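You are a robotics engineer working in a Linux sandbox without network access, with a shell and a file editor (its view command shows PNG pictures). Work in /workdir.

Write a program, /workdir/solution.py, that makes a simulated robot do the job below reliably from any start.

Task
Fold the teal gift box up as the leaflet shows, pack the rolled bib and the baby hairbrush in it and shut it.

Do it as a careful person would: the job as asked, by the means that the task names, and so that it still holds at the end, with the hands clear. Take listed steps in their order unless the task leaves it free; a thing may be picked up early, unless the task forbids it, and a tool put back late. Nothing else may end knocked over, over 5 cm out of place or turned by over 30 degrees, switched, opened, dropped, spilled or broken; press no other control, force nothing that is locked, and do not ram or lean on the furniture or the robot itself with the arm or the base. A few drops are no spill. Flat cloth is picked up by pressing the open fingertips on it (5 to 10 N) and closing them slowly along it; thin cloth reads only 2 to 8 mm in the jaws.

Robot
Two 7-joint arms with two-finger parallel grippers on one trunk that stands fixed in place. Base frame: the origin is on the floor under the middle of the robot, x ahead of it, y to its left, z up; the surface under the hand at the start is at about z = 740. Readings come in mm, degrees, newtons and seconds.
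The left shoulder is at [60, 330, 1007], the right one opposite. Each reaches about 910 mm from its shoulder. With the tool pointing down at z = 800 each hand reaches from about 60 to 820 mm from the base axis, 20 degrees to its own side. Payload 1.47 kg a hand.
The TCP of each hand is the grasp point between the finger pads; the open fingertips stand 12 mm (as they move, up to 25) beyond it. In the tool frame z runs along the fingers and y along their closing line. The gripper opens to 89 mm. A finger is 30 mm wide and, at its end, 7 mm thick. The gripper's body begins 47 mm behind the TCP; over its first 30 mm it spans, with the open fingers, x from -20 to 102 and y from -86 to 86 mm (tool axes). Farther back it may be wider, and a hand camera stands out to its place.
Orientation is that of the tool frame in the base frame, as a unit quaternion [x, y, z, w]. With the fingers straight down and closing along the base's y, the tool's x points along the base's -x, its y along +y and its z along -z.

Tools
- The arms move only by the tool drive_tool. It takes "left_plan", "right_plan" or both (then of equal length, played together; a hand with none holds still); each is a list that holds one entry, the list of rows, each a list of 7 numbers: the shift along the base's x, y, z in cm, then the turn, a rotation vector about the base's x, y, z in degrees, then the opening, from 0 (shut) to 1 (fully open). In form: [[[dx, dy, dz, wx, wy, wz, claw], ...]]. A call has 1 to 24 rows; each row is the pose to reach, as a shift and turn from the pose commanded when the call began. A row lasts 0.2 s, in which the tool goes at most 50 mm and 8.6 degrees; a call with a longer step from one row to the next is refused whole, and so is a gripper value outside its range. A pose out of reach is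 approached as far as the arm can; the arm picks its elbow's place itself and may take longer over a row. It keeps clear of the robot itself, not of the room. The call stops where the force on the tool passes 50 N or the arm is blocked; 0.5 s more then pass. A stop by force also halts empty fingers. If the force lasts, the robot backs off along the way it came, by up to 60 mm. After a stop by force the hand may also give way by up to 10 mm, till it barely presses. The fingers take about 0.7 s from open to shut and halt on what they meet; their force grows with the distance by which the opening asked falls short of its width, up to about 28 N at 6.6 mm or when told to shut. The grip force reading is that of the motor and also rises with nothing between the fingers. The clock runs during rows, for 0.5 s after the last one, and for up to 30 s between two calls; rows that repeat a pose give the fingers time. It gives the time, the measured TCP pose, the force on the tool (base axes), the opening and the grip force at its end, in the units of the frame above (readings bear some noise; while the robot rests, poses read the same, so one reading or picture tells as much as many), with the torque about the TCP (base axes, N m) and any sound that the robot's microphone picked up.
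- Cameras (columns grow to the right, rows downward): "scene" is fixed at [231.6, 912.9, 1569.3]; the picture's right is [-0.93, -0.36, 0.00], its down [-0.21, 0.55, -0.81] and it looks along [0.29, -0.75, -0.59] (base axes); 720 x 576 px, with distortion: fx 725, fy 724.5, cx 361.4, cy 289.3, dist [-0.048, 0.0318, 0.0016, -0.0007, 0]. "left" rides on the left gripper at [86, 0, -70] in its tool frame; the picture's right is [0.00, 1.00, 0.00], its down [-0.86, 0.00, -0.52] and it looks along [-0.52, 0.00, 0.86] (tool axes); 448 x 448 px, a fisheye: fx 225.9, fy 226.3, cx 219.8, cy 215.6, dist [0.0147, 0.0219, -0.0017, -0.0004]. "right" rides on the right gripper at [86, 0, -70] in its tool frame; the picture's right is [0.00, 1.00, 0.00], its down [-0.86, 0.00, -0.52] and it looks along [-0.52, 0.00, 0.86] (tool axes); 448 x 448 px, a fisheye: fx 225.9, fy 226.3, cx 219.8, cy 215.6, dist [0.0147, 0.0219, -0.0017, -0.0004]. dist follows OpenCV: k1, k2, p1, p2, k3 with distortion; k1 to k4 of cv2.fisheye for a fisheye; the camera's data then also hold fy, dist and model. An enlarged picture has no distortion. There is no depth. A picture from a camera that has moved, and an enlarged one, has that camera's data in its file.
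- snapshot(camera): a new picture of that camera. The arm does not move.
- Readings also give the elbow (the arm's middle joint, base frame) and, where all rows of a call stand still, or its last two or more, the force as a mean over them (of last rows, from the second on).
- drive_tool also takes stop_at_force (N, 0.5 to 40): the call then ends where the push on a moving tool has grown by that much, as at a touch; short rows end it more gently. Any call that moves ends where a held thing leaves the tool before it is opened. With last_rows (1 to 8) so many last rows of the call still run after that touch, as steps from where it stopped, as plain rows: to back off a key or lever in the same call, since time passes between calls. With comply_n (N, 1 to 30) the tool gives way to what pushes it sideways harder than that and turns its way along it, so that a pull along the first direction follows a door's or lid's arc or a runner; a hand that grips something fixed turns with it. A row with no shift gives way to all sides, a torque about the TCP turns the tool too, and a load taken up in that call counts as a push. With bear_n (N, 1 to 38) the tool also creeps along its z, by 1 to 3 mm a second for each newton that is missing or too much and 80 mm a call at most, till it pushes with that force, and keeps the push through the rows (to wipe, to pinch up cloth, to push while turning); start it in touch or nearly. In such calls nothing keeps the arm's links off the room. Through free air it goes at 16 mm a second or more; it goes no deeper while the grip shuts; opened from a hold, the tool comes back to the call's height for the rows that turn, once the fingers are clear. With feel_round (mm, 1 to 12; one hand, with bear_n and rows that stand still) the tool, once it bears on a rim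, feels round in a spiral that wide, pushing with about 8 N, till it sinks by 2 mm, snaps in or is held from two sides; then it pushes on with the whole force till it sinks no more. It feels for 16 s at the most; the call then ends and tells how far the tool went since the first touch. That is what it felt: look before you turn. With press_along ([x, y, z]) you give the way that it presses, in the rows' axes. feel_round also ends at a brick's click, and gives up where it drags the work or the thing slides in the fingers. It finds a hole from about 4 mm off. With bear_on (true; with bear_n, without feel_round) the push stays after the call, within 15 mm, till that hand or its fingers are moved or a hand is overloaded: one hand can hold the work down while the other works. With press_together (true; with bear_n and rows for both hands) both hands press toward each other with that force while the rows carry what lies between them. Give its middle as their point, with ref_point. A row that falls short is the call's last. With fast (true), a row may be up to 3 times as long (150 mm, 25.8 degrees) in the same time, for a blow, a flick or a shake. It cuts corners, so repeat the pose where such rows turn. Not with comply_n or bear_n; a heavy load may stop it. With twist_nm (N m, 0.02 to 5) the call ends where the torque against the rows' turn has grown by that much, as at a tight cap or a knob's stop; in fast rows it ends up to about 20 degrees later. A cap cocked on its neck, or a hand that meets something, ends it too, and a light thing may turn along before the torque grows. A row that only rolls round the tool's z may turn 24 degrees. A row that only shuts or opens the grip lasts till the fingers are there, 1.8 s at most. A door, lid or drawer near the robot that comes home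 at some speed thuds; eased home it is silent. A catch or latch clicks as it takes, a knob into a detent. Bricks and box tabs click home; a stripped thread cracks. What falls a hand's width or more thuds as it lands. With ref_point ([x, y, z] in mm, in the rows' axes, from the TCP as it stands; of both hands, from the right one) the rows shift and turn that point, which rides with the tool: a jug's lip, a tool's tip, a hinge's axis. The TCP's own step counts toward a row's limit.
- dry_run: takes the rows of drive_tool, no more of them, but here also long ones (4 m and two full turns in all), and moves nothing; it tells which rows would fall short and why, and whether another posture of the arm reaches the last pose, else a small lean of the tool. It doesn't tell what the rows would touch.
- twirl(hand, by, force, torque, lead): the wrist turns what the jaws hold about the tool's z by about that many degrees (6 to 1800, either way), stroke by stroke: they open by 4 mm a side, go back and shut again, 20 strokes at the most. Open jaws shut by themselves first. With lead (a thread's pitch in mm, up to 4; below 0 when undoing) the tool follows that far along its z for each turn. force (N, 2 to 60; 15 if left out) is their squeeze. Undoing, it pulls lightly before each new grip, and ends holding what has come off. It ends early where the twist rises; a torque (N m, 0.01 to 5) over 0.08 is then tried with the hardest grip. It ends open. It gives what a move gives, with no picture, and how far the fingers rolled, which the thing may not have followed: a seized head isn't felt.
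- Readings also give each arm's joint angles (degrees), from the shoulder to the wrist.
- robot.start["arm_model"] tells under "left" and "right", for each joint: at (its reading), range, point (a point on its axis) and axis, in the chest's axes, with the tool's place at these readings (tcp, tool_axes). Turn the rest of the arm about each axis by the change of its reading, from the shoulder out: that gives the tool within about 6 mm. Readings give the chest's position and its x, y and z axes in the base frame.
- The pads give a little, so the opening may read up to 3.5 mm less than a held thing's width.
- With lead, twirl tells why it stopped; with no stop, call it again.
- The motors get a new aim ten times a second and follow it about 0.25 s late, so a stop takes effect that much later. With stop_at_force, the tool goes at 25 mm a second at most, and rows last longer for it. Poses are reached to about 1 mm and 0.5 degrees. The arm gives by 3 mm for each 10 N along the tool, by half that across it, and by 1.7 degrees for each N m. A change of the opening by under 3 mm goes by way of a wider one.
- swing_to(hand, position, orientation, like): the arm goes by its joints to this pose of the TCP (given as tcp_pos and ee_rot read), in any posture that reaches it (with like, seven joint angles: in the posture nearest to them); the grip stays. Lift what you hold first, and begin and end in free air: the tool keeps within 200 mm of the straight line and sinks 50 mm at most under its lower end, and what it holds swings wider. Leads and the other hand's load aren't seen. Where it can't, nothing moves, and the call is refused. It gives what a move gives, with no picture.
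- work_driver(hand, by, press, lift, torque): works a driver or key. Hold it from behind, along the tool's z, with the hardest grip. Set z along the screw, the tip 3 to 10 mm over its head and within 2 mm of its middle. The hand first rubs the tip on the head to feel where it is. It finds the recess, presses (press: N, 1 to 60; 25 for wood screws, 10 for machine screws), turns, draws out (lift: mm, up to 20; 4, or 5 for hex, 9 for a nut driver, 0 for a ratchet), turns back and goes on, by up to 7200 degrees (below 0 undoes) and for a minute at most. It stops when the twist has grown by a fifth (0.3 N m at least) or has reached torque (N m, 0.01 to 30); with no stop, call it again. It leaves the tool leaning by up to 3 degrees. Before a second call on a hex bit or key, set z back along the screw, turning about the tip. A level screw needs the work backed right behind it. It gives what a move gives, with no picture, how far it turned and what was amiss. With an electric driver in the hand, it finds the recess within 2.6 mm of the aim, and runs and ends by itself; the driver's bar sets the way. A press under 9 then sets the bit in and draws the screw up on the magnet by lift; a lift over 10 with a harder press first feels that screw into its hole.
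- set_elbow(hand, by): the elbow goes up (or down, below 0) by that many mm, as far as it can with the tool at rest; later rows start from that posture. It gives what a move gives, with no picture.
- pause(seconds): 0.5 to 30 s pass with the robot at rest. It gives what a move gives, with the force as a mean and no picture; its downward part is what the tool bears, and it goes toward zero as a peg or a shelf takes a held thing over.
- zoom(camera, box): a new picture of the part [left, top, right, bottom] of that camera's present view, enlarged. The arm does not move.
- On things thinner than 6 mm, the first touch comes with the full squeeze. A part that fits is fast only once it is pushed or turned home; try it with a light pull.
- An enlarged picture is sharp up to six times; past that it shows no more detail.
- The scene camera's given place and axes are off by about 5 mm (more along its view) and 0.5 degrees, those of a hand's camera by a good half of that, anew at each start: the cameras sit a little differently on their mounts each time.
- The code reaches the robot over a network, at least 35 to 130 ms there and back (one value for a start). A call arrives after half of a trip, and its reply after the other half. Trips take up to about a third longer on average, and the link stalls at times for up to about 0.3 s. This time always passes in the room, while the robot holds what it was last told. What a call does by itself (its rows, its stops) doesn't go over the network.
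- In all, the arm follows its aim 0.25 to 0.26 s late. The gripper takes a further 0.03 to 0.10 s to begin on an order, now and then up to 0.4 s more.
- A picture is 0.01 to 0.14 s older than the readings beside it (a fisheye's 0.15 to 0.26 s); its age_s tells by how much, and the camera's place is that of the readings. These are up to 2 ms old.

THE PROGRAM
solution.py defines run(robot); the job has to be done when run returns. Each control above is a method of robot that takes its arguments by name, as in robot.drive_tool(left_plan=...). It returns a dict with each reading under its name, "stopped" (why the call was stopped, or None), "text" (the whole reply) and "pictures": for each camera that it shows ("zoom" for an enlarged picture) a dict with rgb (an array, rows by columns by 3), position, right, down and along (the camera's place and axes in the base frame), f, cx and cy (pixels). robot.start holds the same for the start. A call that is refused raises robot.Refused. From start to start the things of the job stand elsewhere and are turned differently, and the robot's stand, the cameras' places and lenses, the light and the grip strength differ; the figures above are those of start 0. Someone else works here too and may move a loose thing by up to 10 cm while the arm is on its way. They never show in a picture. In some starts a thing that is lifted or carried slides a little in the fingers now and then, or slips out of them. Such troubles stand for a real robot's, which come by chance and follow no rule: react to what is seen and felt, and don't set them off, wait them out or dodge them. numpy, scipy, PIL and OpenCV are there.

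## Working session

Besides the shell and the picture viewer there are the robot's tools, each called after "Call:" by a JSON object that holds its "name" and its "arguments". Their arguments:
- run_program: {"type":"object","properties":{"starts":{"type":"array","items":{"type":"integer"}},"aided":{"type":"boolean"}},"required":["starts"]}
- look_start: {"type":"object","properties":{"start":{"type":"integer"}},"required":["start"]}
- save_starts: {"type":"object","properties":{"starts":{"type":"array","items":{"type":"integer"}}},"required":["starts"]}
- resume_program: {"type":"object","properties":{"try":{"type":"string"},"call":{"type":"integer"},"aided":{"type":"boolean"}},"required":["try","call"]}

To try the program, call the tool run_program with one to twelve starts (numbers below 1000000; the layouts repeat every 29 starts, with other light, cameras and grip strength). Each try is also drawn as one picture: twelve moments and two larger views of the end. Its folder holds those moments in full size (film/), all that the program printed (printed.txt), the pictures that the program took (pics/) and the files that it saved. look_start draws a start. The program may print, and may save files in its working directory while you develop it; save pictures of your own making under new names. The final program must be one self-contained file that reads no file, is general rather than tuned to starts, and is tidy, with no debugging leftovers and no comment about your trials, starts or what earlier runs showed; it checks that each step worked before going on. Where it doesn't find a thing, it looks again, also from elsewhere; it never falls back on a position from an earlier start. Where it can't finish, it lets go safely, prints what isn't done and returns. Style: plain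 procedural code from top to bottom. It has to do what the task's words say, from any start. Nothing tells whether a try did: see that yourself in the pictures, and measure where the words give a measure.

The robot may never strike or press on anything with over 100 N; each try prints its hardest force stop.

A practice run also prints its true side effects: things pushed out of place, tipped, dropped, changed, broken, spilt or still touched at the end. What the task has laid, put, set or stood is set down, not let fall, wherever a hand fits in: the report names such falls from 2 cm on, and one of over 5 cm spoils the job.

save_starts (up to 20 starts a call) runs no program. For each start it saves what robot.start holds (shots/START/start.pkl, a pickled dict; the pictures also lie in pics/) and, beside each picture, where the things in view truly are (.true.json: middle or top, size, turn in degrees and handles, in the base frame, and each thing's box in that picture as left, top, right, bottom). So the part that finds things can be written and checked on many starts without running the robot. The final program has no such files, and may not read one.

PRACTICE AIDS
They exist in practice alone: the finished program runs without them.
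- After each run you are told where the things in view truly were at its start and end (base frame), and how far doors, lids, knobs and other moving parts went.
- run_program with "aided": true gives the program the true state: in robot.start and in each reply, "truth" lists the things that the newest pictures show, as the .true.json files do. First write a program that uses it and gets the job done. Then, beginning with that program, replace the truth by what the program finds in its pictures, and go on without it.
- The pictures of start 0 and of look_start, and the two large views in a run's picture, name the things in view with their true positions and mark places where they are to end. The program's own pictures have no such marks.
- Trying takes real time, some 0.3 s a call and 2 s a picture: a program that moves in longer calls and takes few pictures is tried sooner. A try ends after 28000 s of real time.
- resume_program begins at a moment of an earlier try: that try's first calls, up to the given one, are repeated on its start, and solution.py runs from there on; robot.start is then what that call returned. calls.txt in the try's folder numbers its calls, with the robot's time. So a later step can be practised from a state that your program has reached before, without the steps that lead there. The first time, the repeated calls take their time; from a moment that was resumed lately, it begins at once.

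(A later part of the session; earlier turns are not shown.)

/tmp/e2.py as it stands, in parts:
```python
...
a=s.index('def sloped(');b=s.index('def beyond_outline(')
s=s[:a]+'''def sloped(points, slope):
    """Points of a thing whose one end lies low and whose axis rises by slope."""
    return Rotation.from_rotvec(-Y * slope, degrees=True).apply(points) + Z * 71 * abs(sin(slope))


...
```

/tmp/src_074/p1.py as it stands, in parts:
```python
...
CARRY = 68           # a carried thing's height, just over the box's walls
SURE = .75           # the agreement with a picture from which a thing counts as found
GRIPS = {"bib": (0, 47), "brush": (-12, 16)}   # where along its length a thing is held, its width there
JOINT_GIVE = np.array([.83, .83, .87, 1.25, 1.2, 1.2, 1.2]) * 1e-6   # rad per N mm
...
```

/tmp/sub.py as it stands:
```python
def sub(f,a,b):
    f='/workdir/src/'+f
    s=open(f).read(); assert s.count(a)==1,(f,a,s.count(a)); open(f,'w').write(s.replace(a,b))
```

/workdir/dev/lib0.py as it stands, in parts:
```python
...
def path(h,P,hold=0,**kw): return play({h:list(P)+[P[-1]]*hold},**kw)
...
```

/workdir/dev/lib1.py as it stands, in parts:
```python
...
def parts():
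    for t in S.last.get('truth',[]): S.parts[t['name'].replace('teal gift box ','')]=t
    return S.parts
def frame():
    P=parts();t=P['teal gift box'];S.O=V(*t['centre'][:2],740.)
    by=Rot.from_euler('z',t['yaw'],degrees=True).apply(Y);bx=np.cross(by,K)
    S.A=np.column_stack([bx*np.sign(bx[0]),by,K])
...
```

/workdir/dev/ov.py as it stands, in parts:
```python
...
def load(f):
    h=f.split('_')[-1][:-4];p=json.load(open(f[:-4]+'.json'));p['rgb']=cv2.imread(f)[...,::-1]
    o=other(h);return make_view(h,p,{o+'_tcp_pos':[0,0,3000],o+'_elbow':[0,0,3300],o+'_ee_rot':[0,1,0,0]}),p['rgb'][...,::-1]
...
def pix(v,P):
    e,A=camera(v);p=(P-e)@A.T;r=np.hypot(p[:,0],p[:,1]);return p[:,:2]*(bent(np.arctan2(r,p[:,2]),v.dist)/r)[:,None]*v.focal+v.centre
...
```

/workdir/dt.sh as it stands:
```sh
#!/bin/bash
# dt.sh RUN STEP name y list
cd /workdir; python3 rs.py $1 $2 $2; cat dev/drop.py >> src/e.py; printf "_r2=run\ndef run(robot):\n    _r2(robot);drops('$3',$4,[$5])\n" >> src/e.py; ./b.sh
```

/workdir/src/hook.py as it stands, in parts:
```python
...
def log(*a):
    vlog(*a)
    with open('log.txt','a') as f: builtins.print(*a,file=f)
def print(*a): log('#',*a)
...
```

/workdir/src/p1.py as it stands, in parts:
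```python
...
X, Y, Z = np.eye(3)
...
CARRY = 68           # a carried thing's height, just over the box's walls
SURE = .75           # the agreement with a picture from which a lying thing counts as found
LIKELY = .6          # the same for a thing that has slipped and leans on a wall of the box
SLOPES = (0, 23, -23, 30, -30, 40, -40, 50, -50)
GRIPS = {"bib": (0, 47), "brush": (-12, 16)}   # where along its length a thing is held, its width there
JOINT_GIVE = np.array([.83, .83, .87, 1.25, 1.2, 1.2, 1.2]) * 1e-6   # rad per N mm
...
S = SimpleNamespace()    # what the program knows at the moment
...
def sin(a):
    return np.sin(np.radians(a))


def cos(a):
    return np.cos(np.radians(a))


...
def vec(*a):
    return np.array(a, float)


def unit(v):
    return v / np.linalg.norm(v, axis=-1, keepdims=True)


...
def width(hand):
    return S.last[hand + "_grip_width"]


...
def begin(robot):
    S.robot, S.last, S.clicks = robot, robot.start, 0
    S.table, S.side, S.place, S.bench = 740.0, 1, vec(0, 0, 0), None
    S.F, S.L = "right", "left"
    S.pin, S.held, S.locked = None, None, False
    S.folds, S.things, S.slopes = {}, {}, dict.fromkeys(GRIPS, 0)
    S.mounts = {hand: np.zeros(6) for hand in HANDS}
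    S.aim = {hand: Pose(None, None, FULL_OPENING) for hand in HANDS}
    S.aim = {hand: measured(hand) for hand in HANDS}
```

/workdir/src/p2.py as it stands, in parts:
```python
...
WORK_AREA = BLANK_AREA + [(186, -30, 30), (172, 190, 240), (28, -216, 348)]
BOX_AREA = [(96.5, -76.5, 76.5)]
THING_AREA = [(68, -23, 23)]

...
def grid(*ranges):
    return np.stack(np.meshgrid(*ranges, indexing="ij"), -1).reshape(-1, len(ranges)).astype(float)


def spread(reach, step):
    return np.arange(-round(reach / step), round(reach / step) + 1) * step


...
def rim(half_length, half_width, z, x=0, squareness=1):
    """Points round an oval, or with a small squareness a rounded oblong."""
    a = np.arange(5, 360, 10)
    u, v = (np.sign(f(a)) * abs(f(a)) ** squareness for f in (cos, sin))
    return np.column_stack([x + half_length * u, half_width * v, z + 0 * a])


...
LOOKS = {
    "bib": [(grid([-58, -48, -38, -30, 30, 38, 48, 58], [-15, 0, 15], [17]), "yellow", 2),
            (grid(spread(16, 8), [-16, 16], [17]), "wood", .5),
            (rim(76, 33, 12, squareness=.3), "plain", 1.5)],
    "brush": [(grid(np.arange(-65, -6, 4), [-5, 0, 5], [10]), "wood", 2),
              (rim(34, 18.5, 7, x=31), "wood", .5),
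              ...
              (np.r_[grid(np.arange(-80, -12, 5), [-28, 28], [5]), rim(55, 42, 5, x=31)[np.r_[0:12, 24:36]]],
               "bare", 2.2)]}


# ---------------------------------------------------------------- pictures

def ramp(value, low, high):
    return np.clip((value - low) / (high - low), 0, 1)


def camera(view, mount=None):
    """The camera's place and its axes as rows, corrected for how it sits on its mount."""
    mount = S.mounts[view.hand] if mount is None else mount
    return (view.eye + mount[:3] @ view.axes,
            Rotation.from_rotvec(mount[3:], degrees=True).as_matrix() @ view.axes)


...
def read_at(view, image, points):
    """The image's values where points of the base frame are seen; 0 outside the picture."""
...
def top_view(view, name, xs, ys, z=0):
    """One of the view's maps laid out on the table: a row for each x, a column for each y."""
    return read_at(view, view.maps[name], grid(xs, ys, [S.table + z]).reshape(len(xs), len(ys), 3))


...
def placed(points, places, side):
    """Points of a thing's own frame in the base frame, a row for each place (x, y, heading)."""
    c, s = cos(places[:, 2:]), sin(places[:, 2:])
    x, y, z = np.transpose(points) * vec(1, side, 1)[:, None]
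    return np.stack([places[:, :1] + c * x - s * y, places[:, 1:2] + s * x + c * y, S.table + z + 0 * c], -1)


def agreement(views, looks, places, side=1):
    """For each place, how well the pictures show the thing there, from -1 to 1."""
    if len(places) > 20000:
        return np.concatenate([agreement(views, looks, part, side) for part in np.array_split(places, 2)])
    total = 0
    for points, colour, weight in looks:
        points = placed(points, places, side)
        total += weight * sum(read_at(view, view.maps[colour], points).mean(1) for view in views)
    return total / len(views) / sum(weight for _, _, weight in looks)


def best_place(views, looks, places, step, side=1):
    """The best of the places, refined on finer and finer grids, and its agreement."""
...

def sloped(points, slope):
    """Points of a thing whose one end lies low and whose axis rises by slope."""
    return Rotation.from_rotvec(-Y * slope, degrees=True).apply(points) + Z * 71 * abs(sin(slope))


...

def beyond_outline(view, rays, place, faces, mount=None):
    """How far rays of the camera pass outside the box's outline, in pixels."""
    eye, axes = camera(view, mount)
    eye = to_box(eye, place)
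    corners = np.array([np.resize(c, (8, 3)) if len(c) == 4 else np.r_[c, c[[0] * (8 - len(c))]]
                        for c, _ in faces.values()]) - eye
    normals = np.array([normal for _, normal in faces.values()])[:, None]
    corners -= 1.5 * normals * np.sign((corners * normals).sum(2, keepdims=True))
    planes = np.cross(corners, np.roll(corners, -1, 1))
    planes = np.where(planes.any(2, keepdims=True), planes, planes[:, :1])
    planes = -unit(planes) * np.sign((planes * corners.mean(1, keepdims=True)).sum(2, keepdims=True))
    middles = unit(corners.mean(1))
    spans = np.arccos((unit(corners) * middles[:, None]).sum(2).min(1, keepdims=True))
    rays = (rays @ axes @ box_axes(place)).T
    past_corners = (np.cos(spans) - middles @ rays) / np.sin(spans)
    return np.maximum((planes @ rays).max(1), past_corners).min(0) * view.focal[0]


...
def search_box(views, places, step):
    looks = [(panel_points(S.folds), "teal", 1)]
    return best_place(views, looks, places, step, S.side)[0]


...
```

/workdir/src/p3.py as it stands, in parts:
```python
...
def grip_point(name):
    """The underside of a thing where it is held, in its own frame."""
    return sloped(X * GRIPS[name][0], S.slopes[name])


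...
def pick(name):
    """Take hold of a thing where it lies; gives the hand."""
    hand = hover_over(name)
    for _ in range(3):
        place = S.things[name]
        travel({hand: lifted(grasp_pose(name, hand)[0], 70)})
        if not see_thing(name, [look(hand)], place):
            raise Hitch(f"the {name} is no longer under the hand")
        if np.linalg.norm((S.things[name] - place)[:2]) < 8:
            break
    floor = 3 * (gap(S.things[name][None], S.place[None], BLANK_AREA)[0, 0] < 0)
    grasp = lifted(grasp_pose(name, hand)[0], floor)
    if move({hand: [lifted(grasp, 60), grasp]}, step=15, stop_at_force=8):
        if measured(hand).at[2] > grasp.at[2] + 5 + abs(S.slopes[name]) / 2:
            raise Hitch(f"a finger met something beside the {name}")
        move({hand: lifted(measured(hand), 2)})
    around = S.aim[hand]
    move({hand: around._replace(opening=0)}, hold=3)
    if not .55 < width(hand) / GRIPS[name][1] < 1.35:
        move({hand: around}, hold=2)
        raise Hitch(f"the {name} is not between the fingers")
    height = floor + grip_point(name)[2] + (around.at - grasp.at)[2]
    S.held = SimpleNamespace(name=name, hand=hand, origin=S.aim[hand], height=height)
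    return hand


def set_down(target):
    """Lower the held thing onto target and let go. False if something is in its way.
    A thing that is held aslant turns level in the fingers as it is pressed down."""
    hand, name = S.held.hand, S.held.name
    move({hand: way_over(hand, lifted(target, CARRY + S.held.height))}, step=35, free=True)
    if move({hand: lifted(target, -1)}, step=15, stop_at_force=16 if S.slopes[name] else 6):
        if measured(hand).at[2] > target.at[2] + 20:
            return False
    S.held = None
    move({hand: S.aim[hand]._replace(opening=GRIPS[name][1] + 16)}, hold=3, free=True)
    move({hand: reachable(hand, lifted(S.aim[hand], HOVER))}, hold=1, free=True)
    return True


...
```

```bash
cd /workdir; cut -c1-150 runs/079*/log.txt | grep -v 'see(' | awk '/DROPPED at 55/{f=1} f' | head -24; grep -n -B4 -A0 'Could not' runs/079*/verbose.txt | grep -E 'pick:|Could not' | cut -c1-130 | tail -42
```

```text
DROPPED at 55 centre [45.2 -7.  44. ] yaw 13 tilt 26
# Could not pack brush: dropped
  find bib True [525.1  46.6 257.7] 0 0:0.99 err [-2.9  1.6] -1 tilt 0
  find brush True [577.8  94.2  93.8] 0 0:0.82 err [-0.2  7.2] 2 tilt 26
  slope brush 23 0:0.36 23:0.68 -23:0.21 30:0.68 -30:0.22 40:0.34 -40:0.25 50:0.22 -50:0.40
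  find brush True [577.6  96.2  94.4] 23 23:0.83 err [-0.4  9.2] 2 tilt 26
  find brush True [577.2  95.7  94.3] 23 23:0.84 err [-0.8  8.7] 2 tilt 26
  find brush True [578.4  96.4  93.4] 23 23:0.77 err [0.4 9.4] 1 tilt 26
# Could not pack brush: the brush is not between the fingers
  slope brush 23 0:0.35 23:0.69 -23:0.21 30:0.67 -30:0.23 40:0.33 -40:0.27 50:0.23 -50:0.40
  find brush True [577.1  96.4  94.9] 23 23:0.83 err [-0.9  9.4] 3 tilt 26
  find brush True [577.4  96.   94.7] 23 23:0.84 err [-0.6  9. ] 3 tilt 26
  find brush True [577.4  96.9  95.2] 23 23:0.78 err [-0.6  9.9] 3 tilt 26
# Could not pack brush: the brush is not between the fingers
  slope brush 23 0:0.39 23:0.71 -23:0.20 30:0.69 -30:0.22 40:0.35 -40:0.25 50:0.20 -50:0.40
  find brush True [579.5  95.8  95. ] 23 23:0.85 err [0.5 8.8] 2 tilt 26
  find brush True [578.  96.  96.] 23 23:0.86 err [-1.  9.] 3 tilt 26
  find brush True [579.3  96.   95. ] 23 23:0.79 err [0.3 9. ] 2 tilt 26
# Could not pack brush: the brush is not between the fingers
  slope brush 23 0:0.40 23:0.72 -23:0.21 30:0.71 -30:0.23 40:0.37 -40:0.26 50:0.21 -50:0.38
  find brush True [579.9  95.7  94.7] 23 23:0.85 err [0.9 8.7] 2 tilt 26
  find brush True [578.3  96.3  96.3] 23 23:0.85 err [-0.7  9.3] 3 tilt 26
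  find brush True [579.   96.1  95.1] 23 23:0.80 err [-0.   9.1] 2 tilt 26
# Could not pack brush: the brush is not between the fingers
38:# Could not pack brush: a finger met something beside the brush
90-pick:832 t735|F -358.3 5.1 240.1 F 0 -0 0|L 292.7 36.8 0.4 F 0 -0 1 w39.9 |box -0 0 1 y0.6 t0 fw=90 wt=86 iw=93 bw=34 f=58 ns=8
91-pick:837 t736|F -358.3 5.1 240.2 F 0 1 -0|L 291.6 37.3 -0.0 F -0 2 3 |box -0 0 1 y0.6 t0 fw=90 wt=86 iw=93 bw=34 f=58 ns=89 nfe
92-pick:839 t738|F -358.2 5.0 240.1 F -1 1 -0|L 292.2 37.5 0.5 F 0 -1 0 w40.1 |box -0 0 1 y0.6 t0 fw=90 wt=86 iw=93 bw=34 f=58 ns=
93:# Could not pack brush: the brush is not between the fingers
116:# Could not pack brush: dropped
134-pick:832 t800|F -357.6 4.4 239.6 F -0 -1 0|L 40.1 -11.2 28.7 F -0 1 0 w40.1 |box -0 0 1 y0.6 t0 fw=90 wt=86 iw=93 bw=34 f=58 n
135-pick:837 t802|F -357.6 4.4 239.6 F -1 0 -0|L 39.4 -10.5 28.2 F 1 0 0 w34.8 |box -0 0 1 y0.6 t0 fw=90 wt=86 iw=93 bw=34 f=58 ns
136-pick:839 t803|F -357.6 4.4 239.6 F -0 0 0|L 39.4 -10.5 28.8 F -0 -1 1 w40.4 |box -0 0 1 y0.6 t0 fw=90 wt=86 iw=93 bw=34 f=58 n
137:# Could not pack brush: the brush is not between the fingers
154-pick:832 t833|F -356.5 6.1 240.3 F 1 -0 0|L 38.8 -9.6 29.4 F 0 0 -0 w40.4 |box -0 1 1 y0.6 t0 fw=90 wt=86 iw=93 bw=34 f=58 ns=
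155-pick:837 t835|F -356.5 6.1 240.3 F -0 -1 -1|L 38.8 -9.6 29.0 F 0 -0 1 w35.3 |box -0 1 1 y0.6 t0 fw=90 wt=86 iw=93 bw=34 f=58 n
156-pick:839 t836|F -356.5 6.1 240.3 F 0 -0 -0|L 38.8 -9.6 29.5 F 0 -0 1 w39.3 |box -0 1 1 y0.6 t0 fw=90 wt=86 iw=93 bw=34 f=58 ns
157:# Could not pack brush: the brush is not between the fingers
221:# Could not pack brush: dropped
255:# Could not pack brush: the brush does not lie well in the box
319:# Could not pack brush: dropped
386:# Could not pack brush: dropped
424-pick:825 t1282|F -347.5 -9.8 238.7 F -0 -1 -1|L -2.5 -19.8 72.9 F 1 -0 -0 w39.9 |box -1 1 1 y0.3 t0 fw=90 wt=87 iw=92 bw=34 f=
426-pick:832 t1286|F -347.5 -9.9 238.7 F -0 -0 0|L 0.9 -29.1 12.5 F 0 -1 0 w39.9 |box -1 1 1 y0.3 t0 fw=90 wt=88 iw=91 bw=33 f=58 
427:# Could not home: a finger met something beside the brush
462:# Could not pack brush: dropped
480-pick:832 t1370|F -349.3 -6.9 240.2 F 0 -1 1|L 43.1 -8.3 27.9 F -0 -0 0 w39.8 |box -1 1 1 y0.3 t0 fw=90 wt=88 iw=91 bw=33 f=58 
481-pick:837 t1372|F -349.3 -7.0 240.2 F -0 -1 0|L 43.2 -8.4 27.6 F 0 -1 -1 w35.4 |box -1 1 1 y0.3 t0 fw=90 wt=88 iw=91 bw=33 f=58
482-pick:839 t1373|F -349.3 -7.0 240.1 F 0 0 -0|L 43.2 -8.4 28.0 F 0 1 -0 w40.0 |box -1 1 1 y0.3 t0 fw=90 wt=88 iw=91 bw=33 f=58 n
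483:# Could not pack brush: the brush is not between the fingers
500-pick:832 t1404|F -350.0 -6.0 240.8 F 1 0 -0|L 43.9 -9.7 28.6 F -0 0 -0 w40.0 |box -0 1 1 y0.4 t0 fw=90 wt=88 iw=91 bw=33 f=58 
501-pick:837 t1406|F -350.0 -6.0 240.8 F 0 0 -0|L 43.9 -9.7 28.8 F -1 0 -0 w35.0 |box -0 0 1 y0.4 t0 fw=90 wt=88 iw=91 bw=33 f=58 
502-pick:839 t1407|F -350.0 -6.0 240.8 F 0 1 0|L 43.9 -9.7 29.3 F -0 0 0 w40.1 |box -0 0 1 y0.4 t0 fw=90 wt=88 iw=91 bw=33 f=58 ns
503:# Could not pack brush: the brush is not between the fingers
520-pick:832 t1438|F -350.3 -6.2 241.3 F -1 -0 -2|L 43.5 -9.7 26.8 F 0 0 0 w39.9 |box -1 1 1 y0.4 t0 fw=90 wt=88 iw=91 bw=33 f=58 
521-pick:837 t1440|F -350.3 -6.1 241.3 F -0 1 0|L 43.3 -9.6 27.1 F -0 -1 1 w35.4 |box -1 1 1 y0.4 t0 fw=90 wt=88 iw=91 bw=33 f=58 
522-pick:839 t1441|F -350.3 -6.2 241.3 F 0 0 -0|L 43.5 -9.5 27.4 F -0 0 0 w39.7 |box -1 1 1 y0.4 t0 fw=90 wt=88 iw=91 bw=33 f=58 n
523:# Could not pack brush: the brush is not between the fingers
540-pick:832 t1472|F -349.8 -7.3 239.4 F -0 0 -0|L 43.8 -10.3 29.1 F -0 0 -0 w40.4 |box -1 0 1 y0.3 t0 fw=90 wt=88 iw=91 bw=33 f=5
541-pick:837 t1474|F -349.7 -7.2 239.4 F -0 -0 -1|L 43.2 -9.9 29.3 F 1 0 -1 w35.7 |box -1 0 1 y0.3 t0 fw=90 wt=88 iw=91 bw=33 f=58
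542-pick:839 t1475|F -349.7 -7.2 239.4 F -1 0 -0|L 43.2 -9.9 29.7 F 0 -0 -0 w39.6 |box -1 0 1 y0.3 t0 fw=90 wt=88 iw=91 bw=33 f=58
543:# Could not pack brush: the brush is not between the fingers
560-pick:832 t1506|F -348.6 -7.7 239.1 F 0 -0 -1|L 43.8 -6.4 28.3 F 0 -1 1 w40.7 |box -0 0 1 y0.4 t0 fw=90 wt=88 iw=91 bw=33 f=58 
561-pick:837 t1508|F -348.6 -7.8 239.1 F 1 0 -0|L 44.0 -6.4 28.4 F 1 0 0 w40.7 |box 1 0 1 y0.4 t0 fw=90 wt=88 iw=91 bw=33 f=58 ns=
562-pick:839 t1509|F -348.6 -7.8 239.1 F 0 -0 0|L 43.9 -6.4 28.4 F 0 -1 0 w40.7 |box 1 0 1 y0.4 t0 fw=90 wt=88 iw=91 bw=33 f=58 ns
563:# Could not pack brush: the brush is not between the fingers
```

```bash
cd /workdir; cut -c1-150 runs/079*/log.txt | grep -v 'see(' | awk '/RESULT 125/{f=1} f' | head -14; sed -n 20,38p runs/079*/verbose.txt | cut -c1-130
```

```text
RESULT 125 True centre [  5.6 -26.9  15. ] yaw -0 tilt 0 |box -1 0 1 y0.6 t0 fw=90 wt=8
  find brush True [586.2  57.   81.7] 0 0:0.91 err [-0.8  3. ] 1 tilt 0
  find brush True [586.9  59.   82.7] 0 0:0.80 err [-0.1  5. ] 2 tilt 0
  find brush True [558.8 355.2 138.9] 0 0:0.89 err [ 0.8 -0.8] -0 tilt 0
  slope brush 0 0:0.13 23:0.15 -23:0.19 30:0.14 -30:0.21 40:0.13 -40:0.13 50:0.10 -50:0.17
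  find brush True [558.6 355.4 138.8] 0 0:0.95 err [ 0.6 -0.6] -0 tilt 0
  find brush True [556.2 357.6 137.9] 0 0:0.95 err [-1.8  1.6] -1 tilt 0
  find brush True [558.6 354.7 137.9] 0 0:0.86 err [ 0.6 -1.3] -1 tilt 0
# Could not pack brush: the brush is not between the fingers
  slope brush 0 0:0.35 23:0.19 -23:0.21 30:0.16 -30:0.24 40:0.09 -40:0.21 50:0.07 -50:0.18
  find brush True [556.3 270.3 130.2] 0 0:0.95 err [0.3 0.3] -1 tilt 0
  find brush True [554.9 271.  129.5] 0 0:0.95 err [-1.1  1. ] -1 tilt 0
  find brush True [555.  271.  129.8] 0 0:0.95 err [-1.  1.] -1 tilt 0
  find brush True [556.3 269.  133.3] 0 0:0.84 err [ 0.3 -1. ] 2 tilt 0
set_down:1649 t622|F -122.2 -98.9 132.6 F -0 1 -0|L 267.4 102.4 239.8 F 1 -1 0|held -124 -97 12 t0 g17 |box -0 1 1 y0.1 t0 fw=90 w
# Could not pack brush: dropped
back_off:1488 t623|F -122.2 -98.9 132.6 F 0 -0 -0|L 267.5 100.8 239.9 F 1 1 -0 |box -0 1 1 y0.1 t0 fw=90 wt=86 iw=93 bw=35 f=58 ns
back_off:1488 t625|F -210.8 -111.2 226.2 F -0 0 0|L 267.5 101.1 240.0 F -0 0 -1 |box -0 1 1 y0.1 t0 fw=90 wt=86 iw=93 bw=35 f=58 n
  find bib True [520.7  58.1 264.4] 0 0:0.84 err [-7.3  9.1] 4 tilt 0
  find brush True [634.4 -89.   10.6] 0 0:0.83 err [-1.6 -2. ] 1 tilt 0
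overview:773 t629|F -125.6 43.7 249.5 F -1 -1 0|L 126.9 86.4 252.2 F 0 -0 0 |box -0 1 1 y0.1 t0 fw=90 wt=86 iw=93 bw=35 f=58 ns=89
  see(look_round) t629 [559.4  51.3  80.9] n654 mis 0/2149 0/2164 err 0.3 -0.4 y-0.1 bw=33/35 fw=97/95 f=54/58 lid=3/-0 nw=92/90
  slope brush 0 0:0.50 23:0.14 -23:0.26 30:0.16 -30:0.29 40:0.29 -40:0.25 50:0.22 -50:0.14
hover_over:811 t632|F -125.4 43.4 249.6 F -0 -0 1|L 265.1 102.1 240.2 F -0 1 0 |box -0 0 1 y0.1 t0 fw=90 wt=86 iw=93 bw=35 f=58 ns
hover_over:811 t636|F -133.3 -85.1 112.8 F -1 -0 1 w40.0|L 265.1 102.1 240.2 F 0 0 0 |box -0 0 1 y0.1 t0 fw=90 wt=86 iw=93 bw=35 f
  find brush True [632.2 -89.2  11.4] 0 0:0.85 err [-3.8 -2.2] 1 tilt 0
hover_over:811 t638|F -133.4 -85.0 112.8 F -1 -0 -0 w40.0|L 267.4 103.0 239.3 F 1 0 0 |box -0 0 1 y0.1 t0 fw=90 wt=86 iw=93 bw=35 
hover_over:811 t639|F -132.1 -82.4 112.5 F -0 1 1 w40.0|L 267.4 103.0 239.4 F 0 -0 0 |box -0 0 1 y0.1 t0 fw=90 wt=86 iw=93 bw=35 f
  find brush True [632.9 -89.9  11.1] 0 0:0.84 err [-3.1 -2.9] 1 tilt 0
pick:825 t641|F -128.8 -85.2 72.2 F 0 -0 -1 w40.0|L 267.5 103.0 239.4 F -1 0 -1 |box -0 0 1 y0.1 t0 fw=90 wt=86 iw=93 bw=35 f=58 n
  find brush True [632.  -90.   10.7] 0 0:0.81 err [-4. -3.] 1 tilt 0
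pick:832 t644|F -133.0 -82.0 13.3 F -0 0 1 w40.0|L 267.4 103.0 239.4 F 0 0 1 |box 1 1 1 y0.1 t0 fw=90 wt=86 iw=93 bw=35 f=58 ns=89
# Could not pack brush: a finger met something beside the brush
```

```bash
cd /workdir; cat > /tmp/e3.py <<'EOF'
import sys; sys.path.insert(0,'/tmp')
from sub import sub
sub('p1.py','"brush": (-12, 16)','"brush": (-18, 16)')
sub('p3.py','''    """The underside of a thing where it is held, in its own frame."""
    return sloped(X * GRIPS[name][0], S.slopes[name])
''','''    """The underside of a thing where it is held, in its own frame; well clear of a raised head."""
    return sloped(X * (GRIPS[name][0] - max(0, S.slopes[name]) / 2), S.slopes[name])
''')
sub('p3.py','''    if not .55 < width(hand) / GRIPS[name][1] < 1.35:
''','''    if not .55 < width(hand) / GRIPS[name][1] < (2.6 if S.slopes[name] else 1.4):
''')
sub('p3.py','_replace(opening=GRIPS[name][1] + 16)','_replace(opening=max(width(hand), GRIPS[name][1]) + 16)')
EOF
python3 /tmp/e3.py; ./dt.sh 070_start27 16 brush -26 55,70,45,80,30,95,20 >/dev/null
```

```text
(no output)
```

Call:
{"name": "resume_program", "arguments": {"try": "070_start27", "call": 311, "aided": true}}

```text
start 27: the program ran to its end; ended at 779 s after 130 calls; force stops 0; side effects: none; picture: runs/080_start27/film.png
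truly, at the start (base frame, mm): teal gift box middle [597.0, 54.0, 741.0], turned -27.0 degrees; rolled bib middle [492.0, 385.0, 753.0], turned 168.0 degrees; teal gift box inside top [598.0, 55.0, 743.0], turned -27.0 degrees; baby hairbrush middle [696.0, -206.0, 752.0], turned 130.0 degrees; teal gift box left lid wing middle [590.0, 287.0, 741.0], turned to 0.0 degrees (shut 90.0, open 0.0); teal gift box left back ear middle [534.0, 201.0, 741.0], turned to 0.0 degrees (shut 90.0, open 0.0); teal gift box right front ear middle [660.0, -94.0, 741.0], turned to -0.0 degrees (shut 90.0, open 0.0); teal gift box lid middle [689.0, 233.0, 741.0], turned to 0.0 degrees (shut 90.0, open 0.0); teal gift box back wall middle [644.0, 146.0, 741.0], turned to -0.0 degrees (shut 90.0, open 0.0); teal gift box inner wall middle [523.0, -91.0, 741.0], turned to -0.0 degrees (shut 90.0, open 0.0); teal gift box lid flap middle [731.0, 316.0, 741.0], turned to 0.0 degrees (shut 90.0, open 0.0); teal gift box wall top middle [536.0, -65.0, 741.0], turned to -0.0 degrees (shut 90.0, open 0.0); teal gift box front wall middle [550.0, -38.0, 741.0], turned to -0.0 degrees (shut 90.0, open 0.0); teal gift box left side middle [487.0, 110.0, 741.0], turned to 0.0 degrees (shut 90.0, open 0.0); teal gift box right side middle [706.0, -3.0, 741.0], turned to 0.0 degrees (shut 90.0, open 0.0); teal gift box right lid wing middle [790.0, 184.0, 741.0], turned to 0.0 degrees (shut 90.0, open 0.0)
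truly, at the end (base frame, mm): teal gift box middle [558.0, 51.0, 741.0], turned 81.0 degrees; rolled bib middle [528.0, 49.0, 756.0], turned 80.0 degrees; teal gift box inside top [557.0, 52.0, 743.0], turned 81.0 degrees; baby hairbrush middle [640.0, -33.0, 788.0], turned 168.0 degrees; teal gift box wall top middle [631.0, 40.0, 795.0], turned to 86.1 degrees (shut 90.0, open 0.0); teal gift box right side middle [574.0, 147.0, 768.0], turned to 89.0 degrees (shut 90.0, open 0.0); leaflet middle [913.0, -47.0, 873.0], turned -86.0 degrees; teal gift box front wall middle [634.0, 39.0, 768.0], turned to 89.5 degrees (shut 90.0, open 0.0); teal gift box inner wall middle [627.0, 40.0, 769.0], turned to 93.1 degrees (shut 90.0, open 0.0); teal gift box right back ear middle [499.0, 129.0, 769.0], turned to 93.7 degrees (shut 90.0, open 0.0); teal gift box left side middle [543.0, -45.0, 768.0], turned to 89.0 degrees (shut 90.0, open 0.0); teal gift box right lid wing middle [405.0, 167.0, 832.0], turned to 95.2 degrees (shut 90.0, open 0.0); plain roller middle [630.0, -468.0, 760.0], turned -90.0 degrees; teal gift box back wall middle [461.0, 67.0, 757.0], turned to 35.2 degrees (shut 90.0, open 0.0); teal gift box left back ear middle [478.0, -5.0, 769.0], turned to 95.0 degrees (shut 90.0, open 0.0); teal gift box lid middle [382.0, 79.0, 813.0], turned to -0.2 degrees (shut 90.0, open 0.0)
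truly, parts that move: teal gift box left lid wing turns from 90 (shut) to 0 (open) degrees: 0 at the start, 0 to 89.7 on the way, 89.7 at the end; teal gift box left back ear turns from 90 (shut) to 0 (open) degrees: 0 at the start, 0 to 95 on the way, 95 at the end; teal gift box right front ear turns from 90 (shut) to 0 (open) degrees: -0 at the start, -0 to -0 on the way, -0 at the end; teal gift box lid turns from 90 (shut) to 0 (open) degrees: 0 at the start, -0.2 to 0 on the way, -0.2 at the end; teal gift box back wall turns from 90 (shut) to 0 (open) degrees: -0 at the start, -0 to 35.3 on the way, 35.2 at the end; teal gift box inner wall turns from 90 (shut) to 0 (open) degrees: -0 at the start, -0 to 93.1 on the way, 93.1 at the end; teal gift box lid flap turns from 90 (shut) to 0 (open) degrees: 0 at the start, 0 to 58.4 on the way, 58.4 at the end; teal gift box wall top turns from 90 (shut) to 0 (open) degrees: -0 at the start, -0 to 86.1 on the way, 86.1 at the end
```

```bash
cd /workdir; cat > dl.sh <<'EOF'
cut -c1-130 $(ls -d /workdir/runs/* | tail -1)/log.txt | grep -E 'DROPPED|RESULT|Could not|While|!|False|Error|slope [a-z]+ -?[1-9]' | grep -v ': dropped' | head -${1:-50}
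EOF
bash dl.sh
```

```text
DROPPED at 55 centre [-70.4 -92.8  48. ] yaw 87 tilt 116
  find brush False [603.9 -19.1 309.3] 0 0:0.67 err [-36.1  13.9] -39 tilt 119
  find brush False [603.9 -19.1 309.3] 0 0:0.54 err [-36.1  13.9] -39 tilt 119
  find brush False [603.9 -19.1 309.3] 0 0:0.53 0:0.62 err [-36.1  13.9] -39 tilt 119
  find brush False [603.9 -19.1 309.3] 0 0:0.31 0:0.47 err [-36.1  13.9] -39 tilt 119
  find brush False [603.9 -19.1 309.3] 0 0:0.37 0:0.52 err [-36.1  13.9] -39 tilt 119
  find brush False [603.9 -19.1 309.3] 0 0:0.51 0:0.66 err [-36.1  13.9] -39 tilt 119
# Could not pack brush: the brush is nowhere to be seen
  find brush False [603.9 -19.1 309.3] 0 0:0.54 err [-36.1  13.9] -39 tilt 119
  find brush False [603.9 -19.1 309.3] 0 0:0.53 0:0.61 err [-36.1  13.9] -39 tilt 119
  find brush False [603.9 -19.1 309.3] 0 0:0.30 0:0.47 err [-36.1  13.9] -39 tilt 119
  find brush False [603.9 -19.1 309.3] 0 0:0.39 0:0.51 err [-36.1  13.9] -39 tilt 119
  find brush False [603.9 -19.1 309.3] 0 0:0.54 0:0.69 err [-36.1  13.9] -39 tilt 119
# Could not pack brush: the brush is nowhere to be seen
  find brush False [603.9 -19.1 309.3] 0 0:0.54 err [-36.1  13.9] -39 tilt 119
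  find brush False [603.9 -19.1 309.3] 0 0:0.53 0:0.61 err [-36.1  13.9] -39 tilt 119
  find brush False [603.9 -19.1 309.3] 0 0:0.31 0:0.46 err [-36.1  13.9] -39 tilt 119
  find brush False [603.9 -19.1 309.3] 0 0:0.44 0:0.53 err [-36.1  13.9] -39 tilt 119
  find brush False [603.9 -19.1 309.3] 0 0:0.52 0:0.67 err [-36.1  13.9] -39 tilt 119
# Could not pack brush: the brush is nowhere to be seen
  find brush False [603.9 -19.1 309.3] 0 0:0.53 err [-36.1  13.9] -39 tilt 119
  find brush False [603.9 -19.1 309.3] 0 0:0.52 0:0.61 err [-36.1  13.9] -39 tilt 119
  find brush False [603.9 -19.1 309.3] 0 0:0.29 0:0.46 err [-36.1  13.9] -39 tilt 119
  find brush False [603.9 -19.1 309.3] 0 0:0.39 0:0.53 err [-36.1  13.9] -39 tilt 119
  find brush False [603.9 -19.1 309.3] 0 0:0.52 0:0.67 err [-36.1  13.9] -39 tilt 119
# Could not pack brush: the brush is nowhere to be seen
  find brush False [603.9 -19.1 309.3] 0 0:0.53 err [-36.1  13.9] -39 tilt 119
  find brush False [603.9 -19.1 309.3] 0 0:0.52 0:0.61 err [-36.1  13.9] -39 tilt 119
  find brush False [603.9 -19.1 309.3] 0 0:0.30 0:0.45 err [-36.1  13.9] -39 tilt 119
  find brush False [603.9 -19.1 309.3] 0 0:0.42 0:0.53 err [-36.1  13.9] -39 tilt 119
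  find brush False [603.9 -19.1 309.3] 0 0:0.53 0:0.66 err [-36.1  13.9] -39 tilt 119
# Could not pack brush: the brush is nowhere to be seen
RESULT 55 False centre [-70.4 -93.2  48. ] yaw 87 tilt 119 |box -1 1 1 y0.2 t0 fw=90 wt=8
```

```bash
cd /workdir; cat > pv.sh <<'EOF'
#!/bin/bash
# pv.sh RUN n1 n2 ... -> tmp/a.png
cd /workdir; r=$1; shift; python3 - "$r" "$@" <<'PY'
import sys,glob
from PIL import Image
d=glob.glob('runs/%s*'%sys.argv[1])[0]
f=[glob.glob(f'{d}/pics/{n}_*.png')[0] for n in sys.argv[2:]]
im=Image.new('RGB',(448*len(f),360))
for i,p in enumerate(f): im.paste(Image.open(p),(i*448,0))
im.save('tmp/a.png')
PY
EOF
chmod +x pv.sh; ls runs/080*/pics/*.png | awk -F/ '{print $4}' | tr '\n' ' ' | cut -c1-300
```

```text
361_right.png 363_left.png 364_right.png 366_right.png 368_right.png 370_right.png 381_right.png 385_left.png 386_right.png 389_right.png 392_left.png 393_right.png 395_left.png 396_right.png 398_left.png 399_right.png 401_left.png 402_right.png 407_left.png 409_right.png 412_right.png 415_left.png 
```

```bash
cd /workdir; ./pv.sh 080 385 386 389
```

```text
(no output)
```

View /workdir/tmp/a.png

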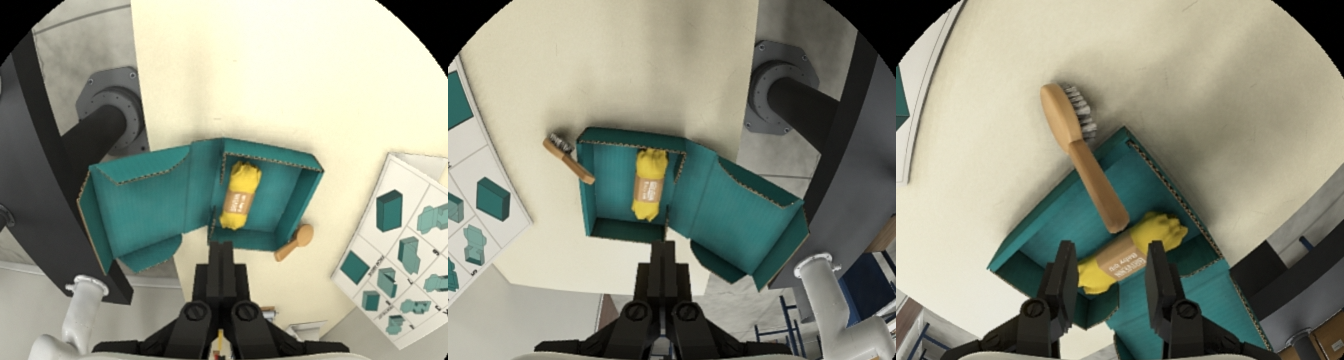

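```bash
cd /workdir; cat > /tmp/e4.py <<'EOF'
import sys; sys.path.insert(0,'/tmp')
from sub import sub
s=open('/workdir/src/p2.py').read()
a=s.index('def sloped(');b=s.index('def beyond_outline(')
s=s[:a]+'''def sloped(name, points):
    """Points of a thing as it rests. One that has fallen may slope, or lie on top of something."""
    slope, height = S.fallen.get(name, (0, 0))
    return Rotation.from_rotvec(-Y * slope, degrees=True).apply(points) + Z * (71 * abs(sin(slope)) + height)


def find_thing(name, views, near):
    """The best place for the bib or the brush, and how well the views show it there."""
    xs, ys = np.arange(250, 1050, 4), np.arange(-700, 700, 4)
    warm = np.max([top_view(view, "warm", xs, ys, sloped(name, Z * 10)[2]) for view in views], 0)
    seeds = grid(xs[::3], ys[::3])[cv2.dilate(warm, np.ones((5, 5)))[::3, ::3].ravel() > .7]
    if near is not None:
        seeds = seeds[np.linalg.norm(seeds - near[:2], axis=1) < 170]
    if not len(seeds):
        return None, 0
    places = np.array([(*seed, heading) for seed in seeds for heading in range(0, 360, 12)])
    looks = (FALLEN_LOOKS if name in S.fallen else LOOKS)[name]
    return best_place(views, [(sloped(name, points), *rest) for points, *rest in looks], places, vec(12, 12, 12))


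def see_thing(name, views, near=None):
    """Note where a thing is; False if no view shows it."""
    place, score = max((find_thing(name, [view], near) for view in views), key=lambda found: found[1])
    if score > SURE:
        S.things[name] = place
    return score > SURE


def see_fallen(name, views):
    """Views from two sides tell how a thing that has fallen at the box rests."""
    found = {}
    for rest in RESTS:
        S.fallen[name] = rest
        found[rest] = find_thing(name, views, S.place)
    rest = max(RESTS, key=lambda rest: found[rest][1] - .05 * any(rest))
    S.fallen[name] = (0, 0)
    if found[rest][1] > .6:
        S.fallen[name], S.things[name] = rest, found[rest][0]


'''+s[b:]
open('/workdir/src/p2.py','w').write(s)
sub('p2.py','''               "bare", 2.2)]}
''','''               "bare", 2.2)]}
# The same for things that have fallen, with any side up, and the (slope, height) at which they may rest.
FALLEN_LOOKS = {
    "bib": LOOKS["bib"],
    "brush": [(grid(np.arange(-62, -6, 4), [-3, 0, 3], [9]), "wood", 2),
              (grid(31 + spread(24, 6), spread(8, 4), [12]), "head", 1.5),
              (np.r_[grid(np.arange(-72, -12, 5), [-16, 16], [9]), grid([-75], spread(8, 2), [9])], "plain", 1.5),
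              (rim(55, 42, 9, x=31)[np.r_[0:12, 24:36]], "bare", .7)]}
RESTS = [(0, 0), (0, 27), (0, 54)] + [(sign * slope, 0) for slope in (13, 23, 31, 40, 50) for sign in (1, -1)]
''')
sub('p2.py','''BOX_AREA = [(96.5, -76.5, 76.5)]
''','')
sub('p1.py','''SURE = .75           # the agreement with a picture from which a lying thing counts as found
LIKELY = .6          # the same for a thing that has slipped and leans on a wall of the box
SLOPES = (0, 23, -23, 30, -30, 40, -40, 50, -50)
''','''SURE = .75           # the agreement with a picture from which a thing counts as found
''')
sub('p1.py','S.folds, S.things, S.slopes = {}, {}, dict.fromkeys(GRIPS, 0)','S.folds, S.things, S.fallen = {}, {}, {}')
EOF
python3 /tmp/e4.py; cat > tmp/s3.py <<'EOF'
import sys;sys.path.insert(0,'/workdir/dev')
from ov import *
np.set_printoptions(precision=1,suppress=True)
st=pickle.load(open('/workdir/runs/070_start27/state16.pkl','rb'))[1]
S.table,S.side,S.place,S.mounts=740.,st['side'],st['place'],st['mounts'];S.fallen={};S.things={}
def go(run,name,a,b,*more):
    d=glob.glob('/workdir/runs/%s*'%run)[0]
    L=lambda n:load(glob.glob(f'{d}/pics/{n}_*.png')[0])[0]
    views=[L(a),L(b)];out=[]
    for r in RESTS:
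        S.fallen[name]=r;out.append('%s:%.2f'%(r,find_thing(name,views,S.place)[1]))
    see_fallen(name,views);print(run,a,S.fallen,S.things,'\n  ',*out)
    for n in more: print('   ',n,find_thing(name,[L(n)],S.things[name]))
go('080','brush',385,386,389)
go('077','brush',399,400,405,410)
go('080','brush',363,364)
EOF
python3 tmp/s3.py
```

```text
080 385 {'brush': (-31, 0)} {'brush': array([650.3, -29.3, 331.4])} 
   (0, 0):0.56 (0, 27):0.58 (0, 54):0.49 (13, 0):0.59 (-13, 0):0.64 (23, 0):0.57 (-23, 0):0.64 (31, 0):0.68 (-31, 0):0.69 (40, 0):0.67 (-40, 0):0.68 (50, 0):0.55 (-50, 0):0.57
    389 (array([639.8, -26. , 339.1]), np.float32(0.9533239))
077 399 {'brush': (-23, 0)} {'brush': array([584.7,   0.2,  71.4])} 
   (0, 0):0.69 (0, 27):0.84 (0, 54):0.73 (13, 0):0.70 (-13, 0):0.88 (23, 0):0.81 (-23, 0):0.94 (31, 0):0.78 (-31, 0):0.86 (40, 0):0.75 (-40, 0):0.76 (50, 0):0.70 (-50, 0):0.63
    405 (array([587.6,  10.3,  72. ]), np.float32(0.9055804))
    410 (array([589.8,  22.6,  66.1]), np.float32(0.7903161))
080 363 {'brush': (-23, 0)} {'brush': array([536.8,  67.1,  94.8])} 
   (0, 0):0.50 (0, 27):0.51 (0, 54):0.34 (13, 0):0.51 (-13, 0):0.59 (23, 0):0.47 (-23, 0):0.63 (31, 0):0.45 (-31, 0):0.60 (40, 0):0.44 (-40, 0):0.56 (50, 0):0.43 (-50, 0):0.59
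```

```bash
cd /workdir; cat > tmp/s4.py <<'EOF'
import sys;sys.path.insert(0,'/workdir/dev')
from ov import *
np.set_printoptions(precision=1,suppress=True)
st=pickle.load(open('/workdir/runs/070_start27/state16.pkl','rb'))[1]
S.table,S.side,S.place,S.mounts=740.,st['side'],st['place'],st['mounts'];S.fallen={};S.things={}
run,name,a,b=sys.argv[1:5];d=glob.glob('/workdir/runs/%s*'%run)[0]
V=[load(glob.glob(f'{d}/pics/{n}_*.png')[0]) for n in (a,b)]
tiles=[]
for rest in eval(sys.argv[5]):
  S.fallen[name]=rest;p,sc=find_thing(name,[v for v,_ in V],S.place)
  for v,rgb in V:
    im=cv2.resize(rgb,None,fx=4,fy=4,interpolation=cv2.INTER_CUBIC);parts=[]
    for (pts,c,w),col in zip(FALLEN_LOOKS[name],[(0,0,255),(255,0,255),(255,255,0),(255,255,255)]):
        q=placed(sloped(name,pts),p[None],1);parts.append('%s %.2f'%(c,read_at(v,v.maps[c],q).mean()))
        for a,b in pix(v,q[0]): cv2.circle(im,(int(a*4+2),int(b*4+2)),2,col,-1)
    print(rest,p,round(sc,2),parts);cx,cy=(pix(v,placed(sloped(name,Z[None]*9),p[None],1)[0])[0]*4).astype(int)
    tiles.append(im[cy-180:cy+180,cx-160:cx+160])
cv2.imwrite('/workdir/tmp/a.png',np.hstack(tiles))
EOF
python3 tmp/s4.py 080 brush 385 386 '[(-31,0),(31,0)]'
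```

```text
(-31, 0) [650.3 -29.3 331.4] 0.69 ['wood 0.76', 'head 1.00', 'plain -0.25', 'bare -0.25']
(-31, 0) [650.3 -29.3 331.4] 0.69 ['wood 1.00', 'head 1.00', 'plain 0.91', 'bare 0.78']
(31, 0) [645.6 -25.1 160. ] 0.68 ['wood 0.98', 'head 0.85', 'plain -0.36', 'bare -0.16']
(31, 0) [645.6 -25.1 160. ] 0.68 ['wood 0.91', 'head 1.00', 'plain 0.88', 'bare 0.70']
```

View /workdir/tmp/a.png

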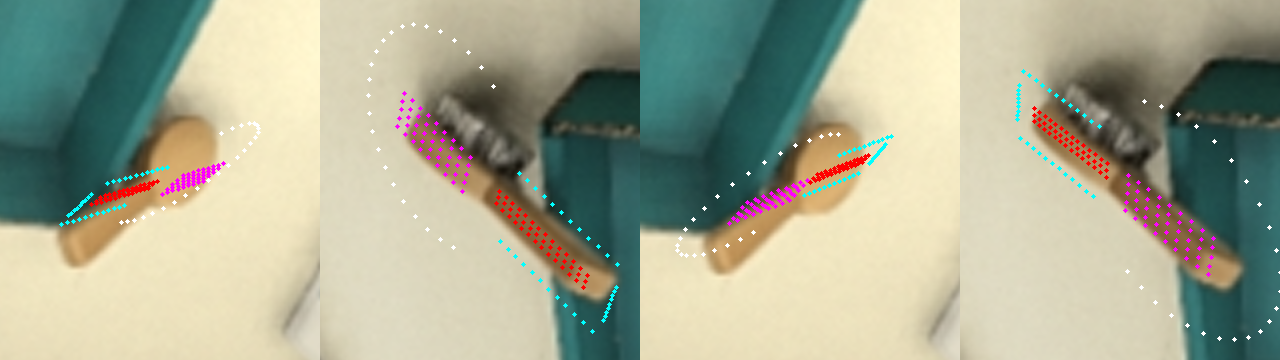

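```bash
cd /workdir; cat > /tmp/e5.py <<'EOF'
import sys; sys.path.insert(0,'/tmp')
from sub import sub
s=open('/workdir/src/p2.py').read()
a=s.index('def agreement(');b=s.index('def beyond_outline(')
s=s[:a]+'''def agreement(views, looks, places, put):
    """For each place, how well the pictures show the thing there, from -1 to 1.
    put(points, places, view) takes the thing's points to the base frame."""
    if len(places) > 20000:
        return np.concatenate([agreement(views, looks, part, put) for part in np.array_split(places, 2)])
    total = sum(weight * read_at(view, view.maps[colour], put(points, places, view)).mean(1)
                for points, colour, weight in looks for view in views)
    return total / len(views) / sum(weight for _, _, weight in looks)


def best_place(views, looks, places, step, put):
    """The best of the places, refined on finer and finer grids, and its agreement."""
    for kept, share in ((50, .33), (20, .16), (1, .1), (1, .05)):
        best = places[np.argsort(-agreement(views, looks, places, put))[:kept], None]
        places = (best + grid(*[spread(1 if kept > 1 else 2, 1)] * 3) * step * share).reshape(-1, 3)
    scores = agreement(views, looks, places, put)
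    return places[scores >= scores.max() - .003].mean(0), scores.max()


def underside(name, x):
    """A point along a thing, in its own frame. One that has fallen may slope or lie on something."""
    slope, height = S.fallen.get(name, (0, 0))
    return vec(x * cos(slope), 0, x * sin(slope) + 71 * abs(sin(slope)) + height)


def find_thing(name, views, near):
    """The best place for the bib or the brush, and how well the views show it there."""
    def put(points, places, view):
        if name not in S.fallen:
            return placed(points, places, 1)
        middle, ahead = (placed([underside(name, x) + Z * 11], places, 1) for x in (0, 1))
        across = unit(np.cross(ahead - middle, middle - view.eye))
        return middle + points[:, :1] * (ahead - middle) + points[:, 1:2] * across

    xs, ys = np.arange(250, 1050, 4), np.arange(-700, 700, 4)
    warm = np.max([top_view(view, "warm", xs, ys, underside(name, 0)[2] + 10) for view in views], 0)
    seeds = grid(xs[::3], ys[::3])[cv2.dilate(warm, np.ones((5, 5)))[::3, ::3].ravel() > .7]
    if near is not None:
        seeds = seeds[np.linalg.norm(seeds - near[:2], axis=1) < 170]
    if not len(seeds):
        return None, 0
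    places = np.array([(*seed, heading) for seed in seeds for heading in range(0, 360, 12)])
    return best_place(views, (FALLEN_LOOKS if name in S.fallen else LOOKS)[name], places, vec(12, 12, 12), put)


def see_thing(name, views, near=None):
    """Note where a thing is; False if no view shows it."""
    place, score = max((find_thing(name, [view], near) for view in views), key=lambda found: found[1])
    if score > SURE:
        S.things[name] = place
    return score > SURE


def see_fallen(name, views):
    """Views from two sides tell how a thing rests that has fallen by the box."""
    found = {}
    for rest in RESTS:
        S.fallen[name] = rest
        found[rest] = find_thing(name, views, S.things[name])
    rest = max(RESTS, key=lambda rest: found[rest][1] - .04 * any(rest))
    place, score = found[rest]
    S.fallen[name], S.things[name] = (rest, place) if score > .65 else ((0, 0), S.things[name])


'''+s[b:]
open('/workdir/src/p2.py','w').write(s)
sub('p2.py','''    return best_place(views, looks, places, step, S.side)[0]''','''    return best_place(views, looks, places, step, lambda points, at, _: placed(points, at, S.side))[0]''')
s=open('/workdir/src/p2.py').read()
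a=s.index('# The same for things that have fallen');b=s.index('RESTS = ')
s=s[:a]+'''# The same for a thing that has fallen and may have any side up: its outline as it faces the camera.
FALLEN_LOOKS = {
    "bib": [(grid([-56, -48, -38, -30, 30, 38, 48, 56], [-9, 0, 9]), "yellow", 2),
            (grid(spread(16, 8), [-9, 9]), "wood", .5),
            (rim(78, 33, 0, squareness=.3), "plain", 1.5)],
    "brush": [(grid(np.arange(-62, -6, 4), [-3, 0, 3]), "wood", 2),
              (grid(31 + spread(24, 6), spread(6, 3)), "head", 1.5),
              (np.r_[grid(np.arange(-72, -12, 5), [-15, 15]), grid([-74], spread(8, 2))], "plain", 1.5),
              (rim(50, 42, 0, x=31)[np.r_[0:12, 24:36]], "bare", .7)]}
# The slopes and heights at which it may rest.
'''+s[b:]
open('/workdir/src/p2.py','w').write(s)
EOF
python3 /tmp/e5.py; python3 - <<'EOF'
s=open('/workdir/tmp/s3.py').read()
s=s.replace("views=[L(a),L(b)];out=[]","views=[L(a),L(b)];out=[];S.things[name]=S.place.copy()")
s=s[:s.index("go('080'")]+'''go('080','brush',385,386,389)
go('077','brush',399,400,405,410)
go('080','brush',363,364)
'''
open('/workdir/tmp/s3.py','w').write(s)
EOF
python3 tmp/s3.py
```

```text
080 385 {'brush': (-40, 0)} {'brush': array([639.8, -21.6,  -2.9])} 
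   (0, 0):0.56 (0, 27):0.60 (0, 54):0.51 (13, 0):0.60 (-13, 0):0.67 (23, 0):0.60 (-23, 0):0.66 (31, 0):0.70 (-31, 0):0.77 (40, 0):0.78 (-40, 0):0.85 (50, 0):0.75 (-50, 0):0.74
    389 (array([647.9, -34.1, 342.5]), np.float32(0.9519375))
077 399 {'brush': (-23, 0)} {'brush': array([586.5,   4.7,  67.8])} 
   (0, 0):0.69 (0, 27):0.84 (0, 54):0.70 (13, 0):0.71 (-13, 0):0.89 (23, 0):0.82 (-23, 0):0.93 (31, 0):0.80 (-31, 0):0.83 (40, 0):0.78 (-40, 0):0.74 (50, 0):0.73 (-50, 0):0.64
    405 (array([588.3,   9.3,  71.2]), np.float32(0.88836604))
    410 (array([591.9,  26.7,  66.1]), np.float32(0.7542462))
080 363 {'brush': (0, 0)} {'brush': array([559.7,  51.2,  80.9])} 
   (0, 0):0.50 (0, 27):0.49 (0, 54):0.35 (13, 0):0.51 (-13, 0):0.60 (23, 0):0.46 (-23, 0):0.59 (31, 0):0.44 (-31, 0):0.54 (40, 0):0.40 (-40, 0):0.57 (50, 0):0.38 (-50, 0):0.59
```

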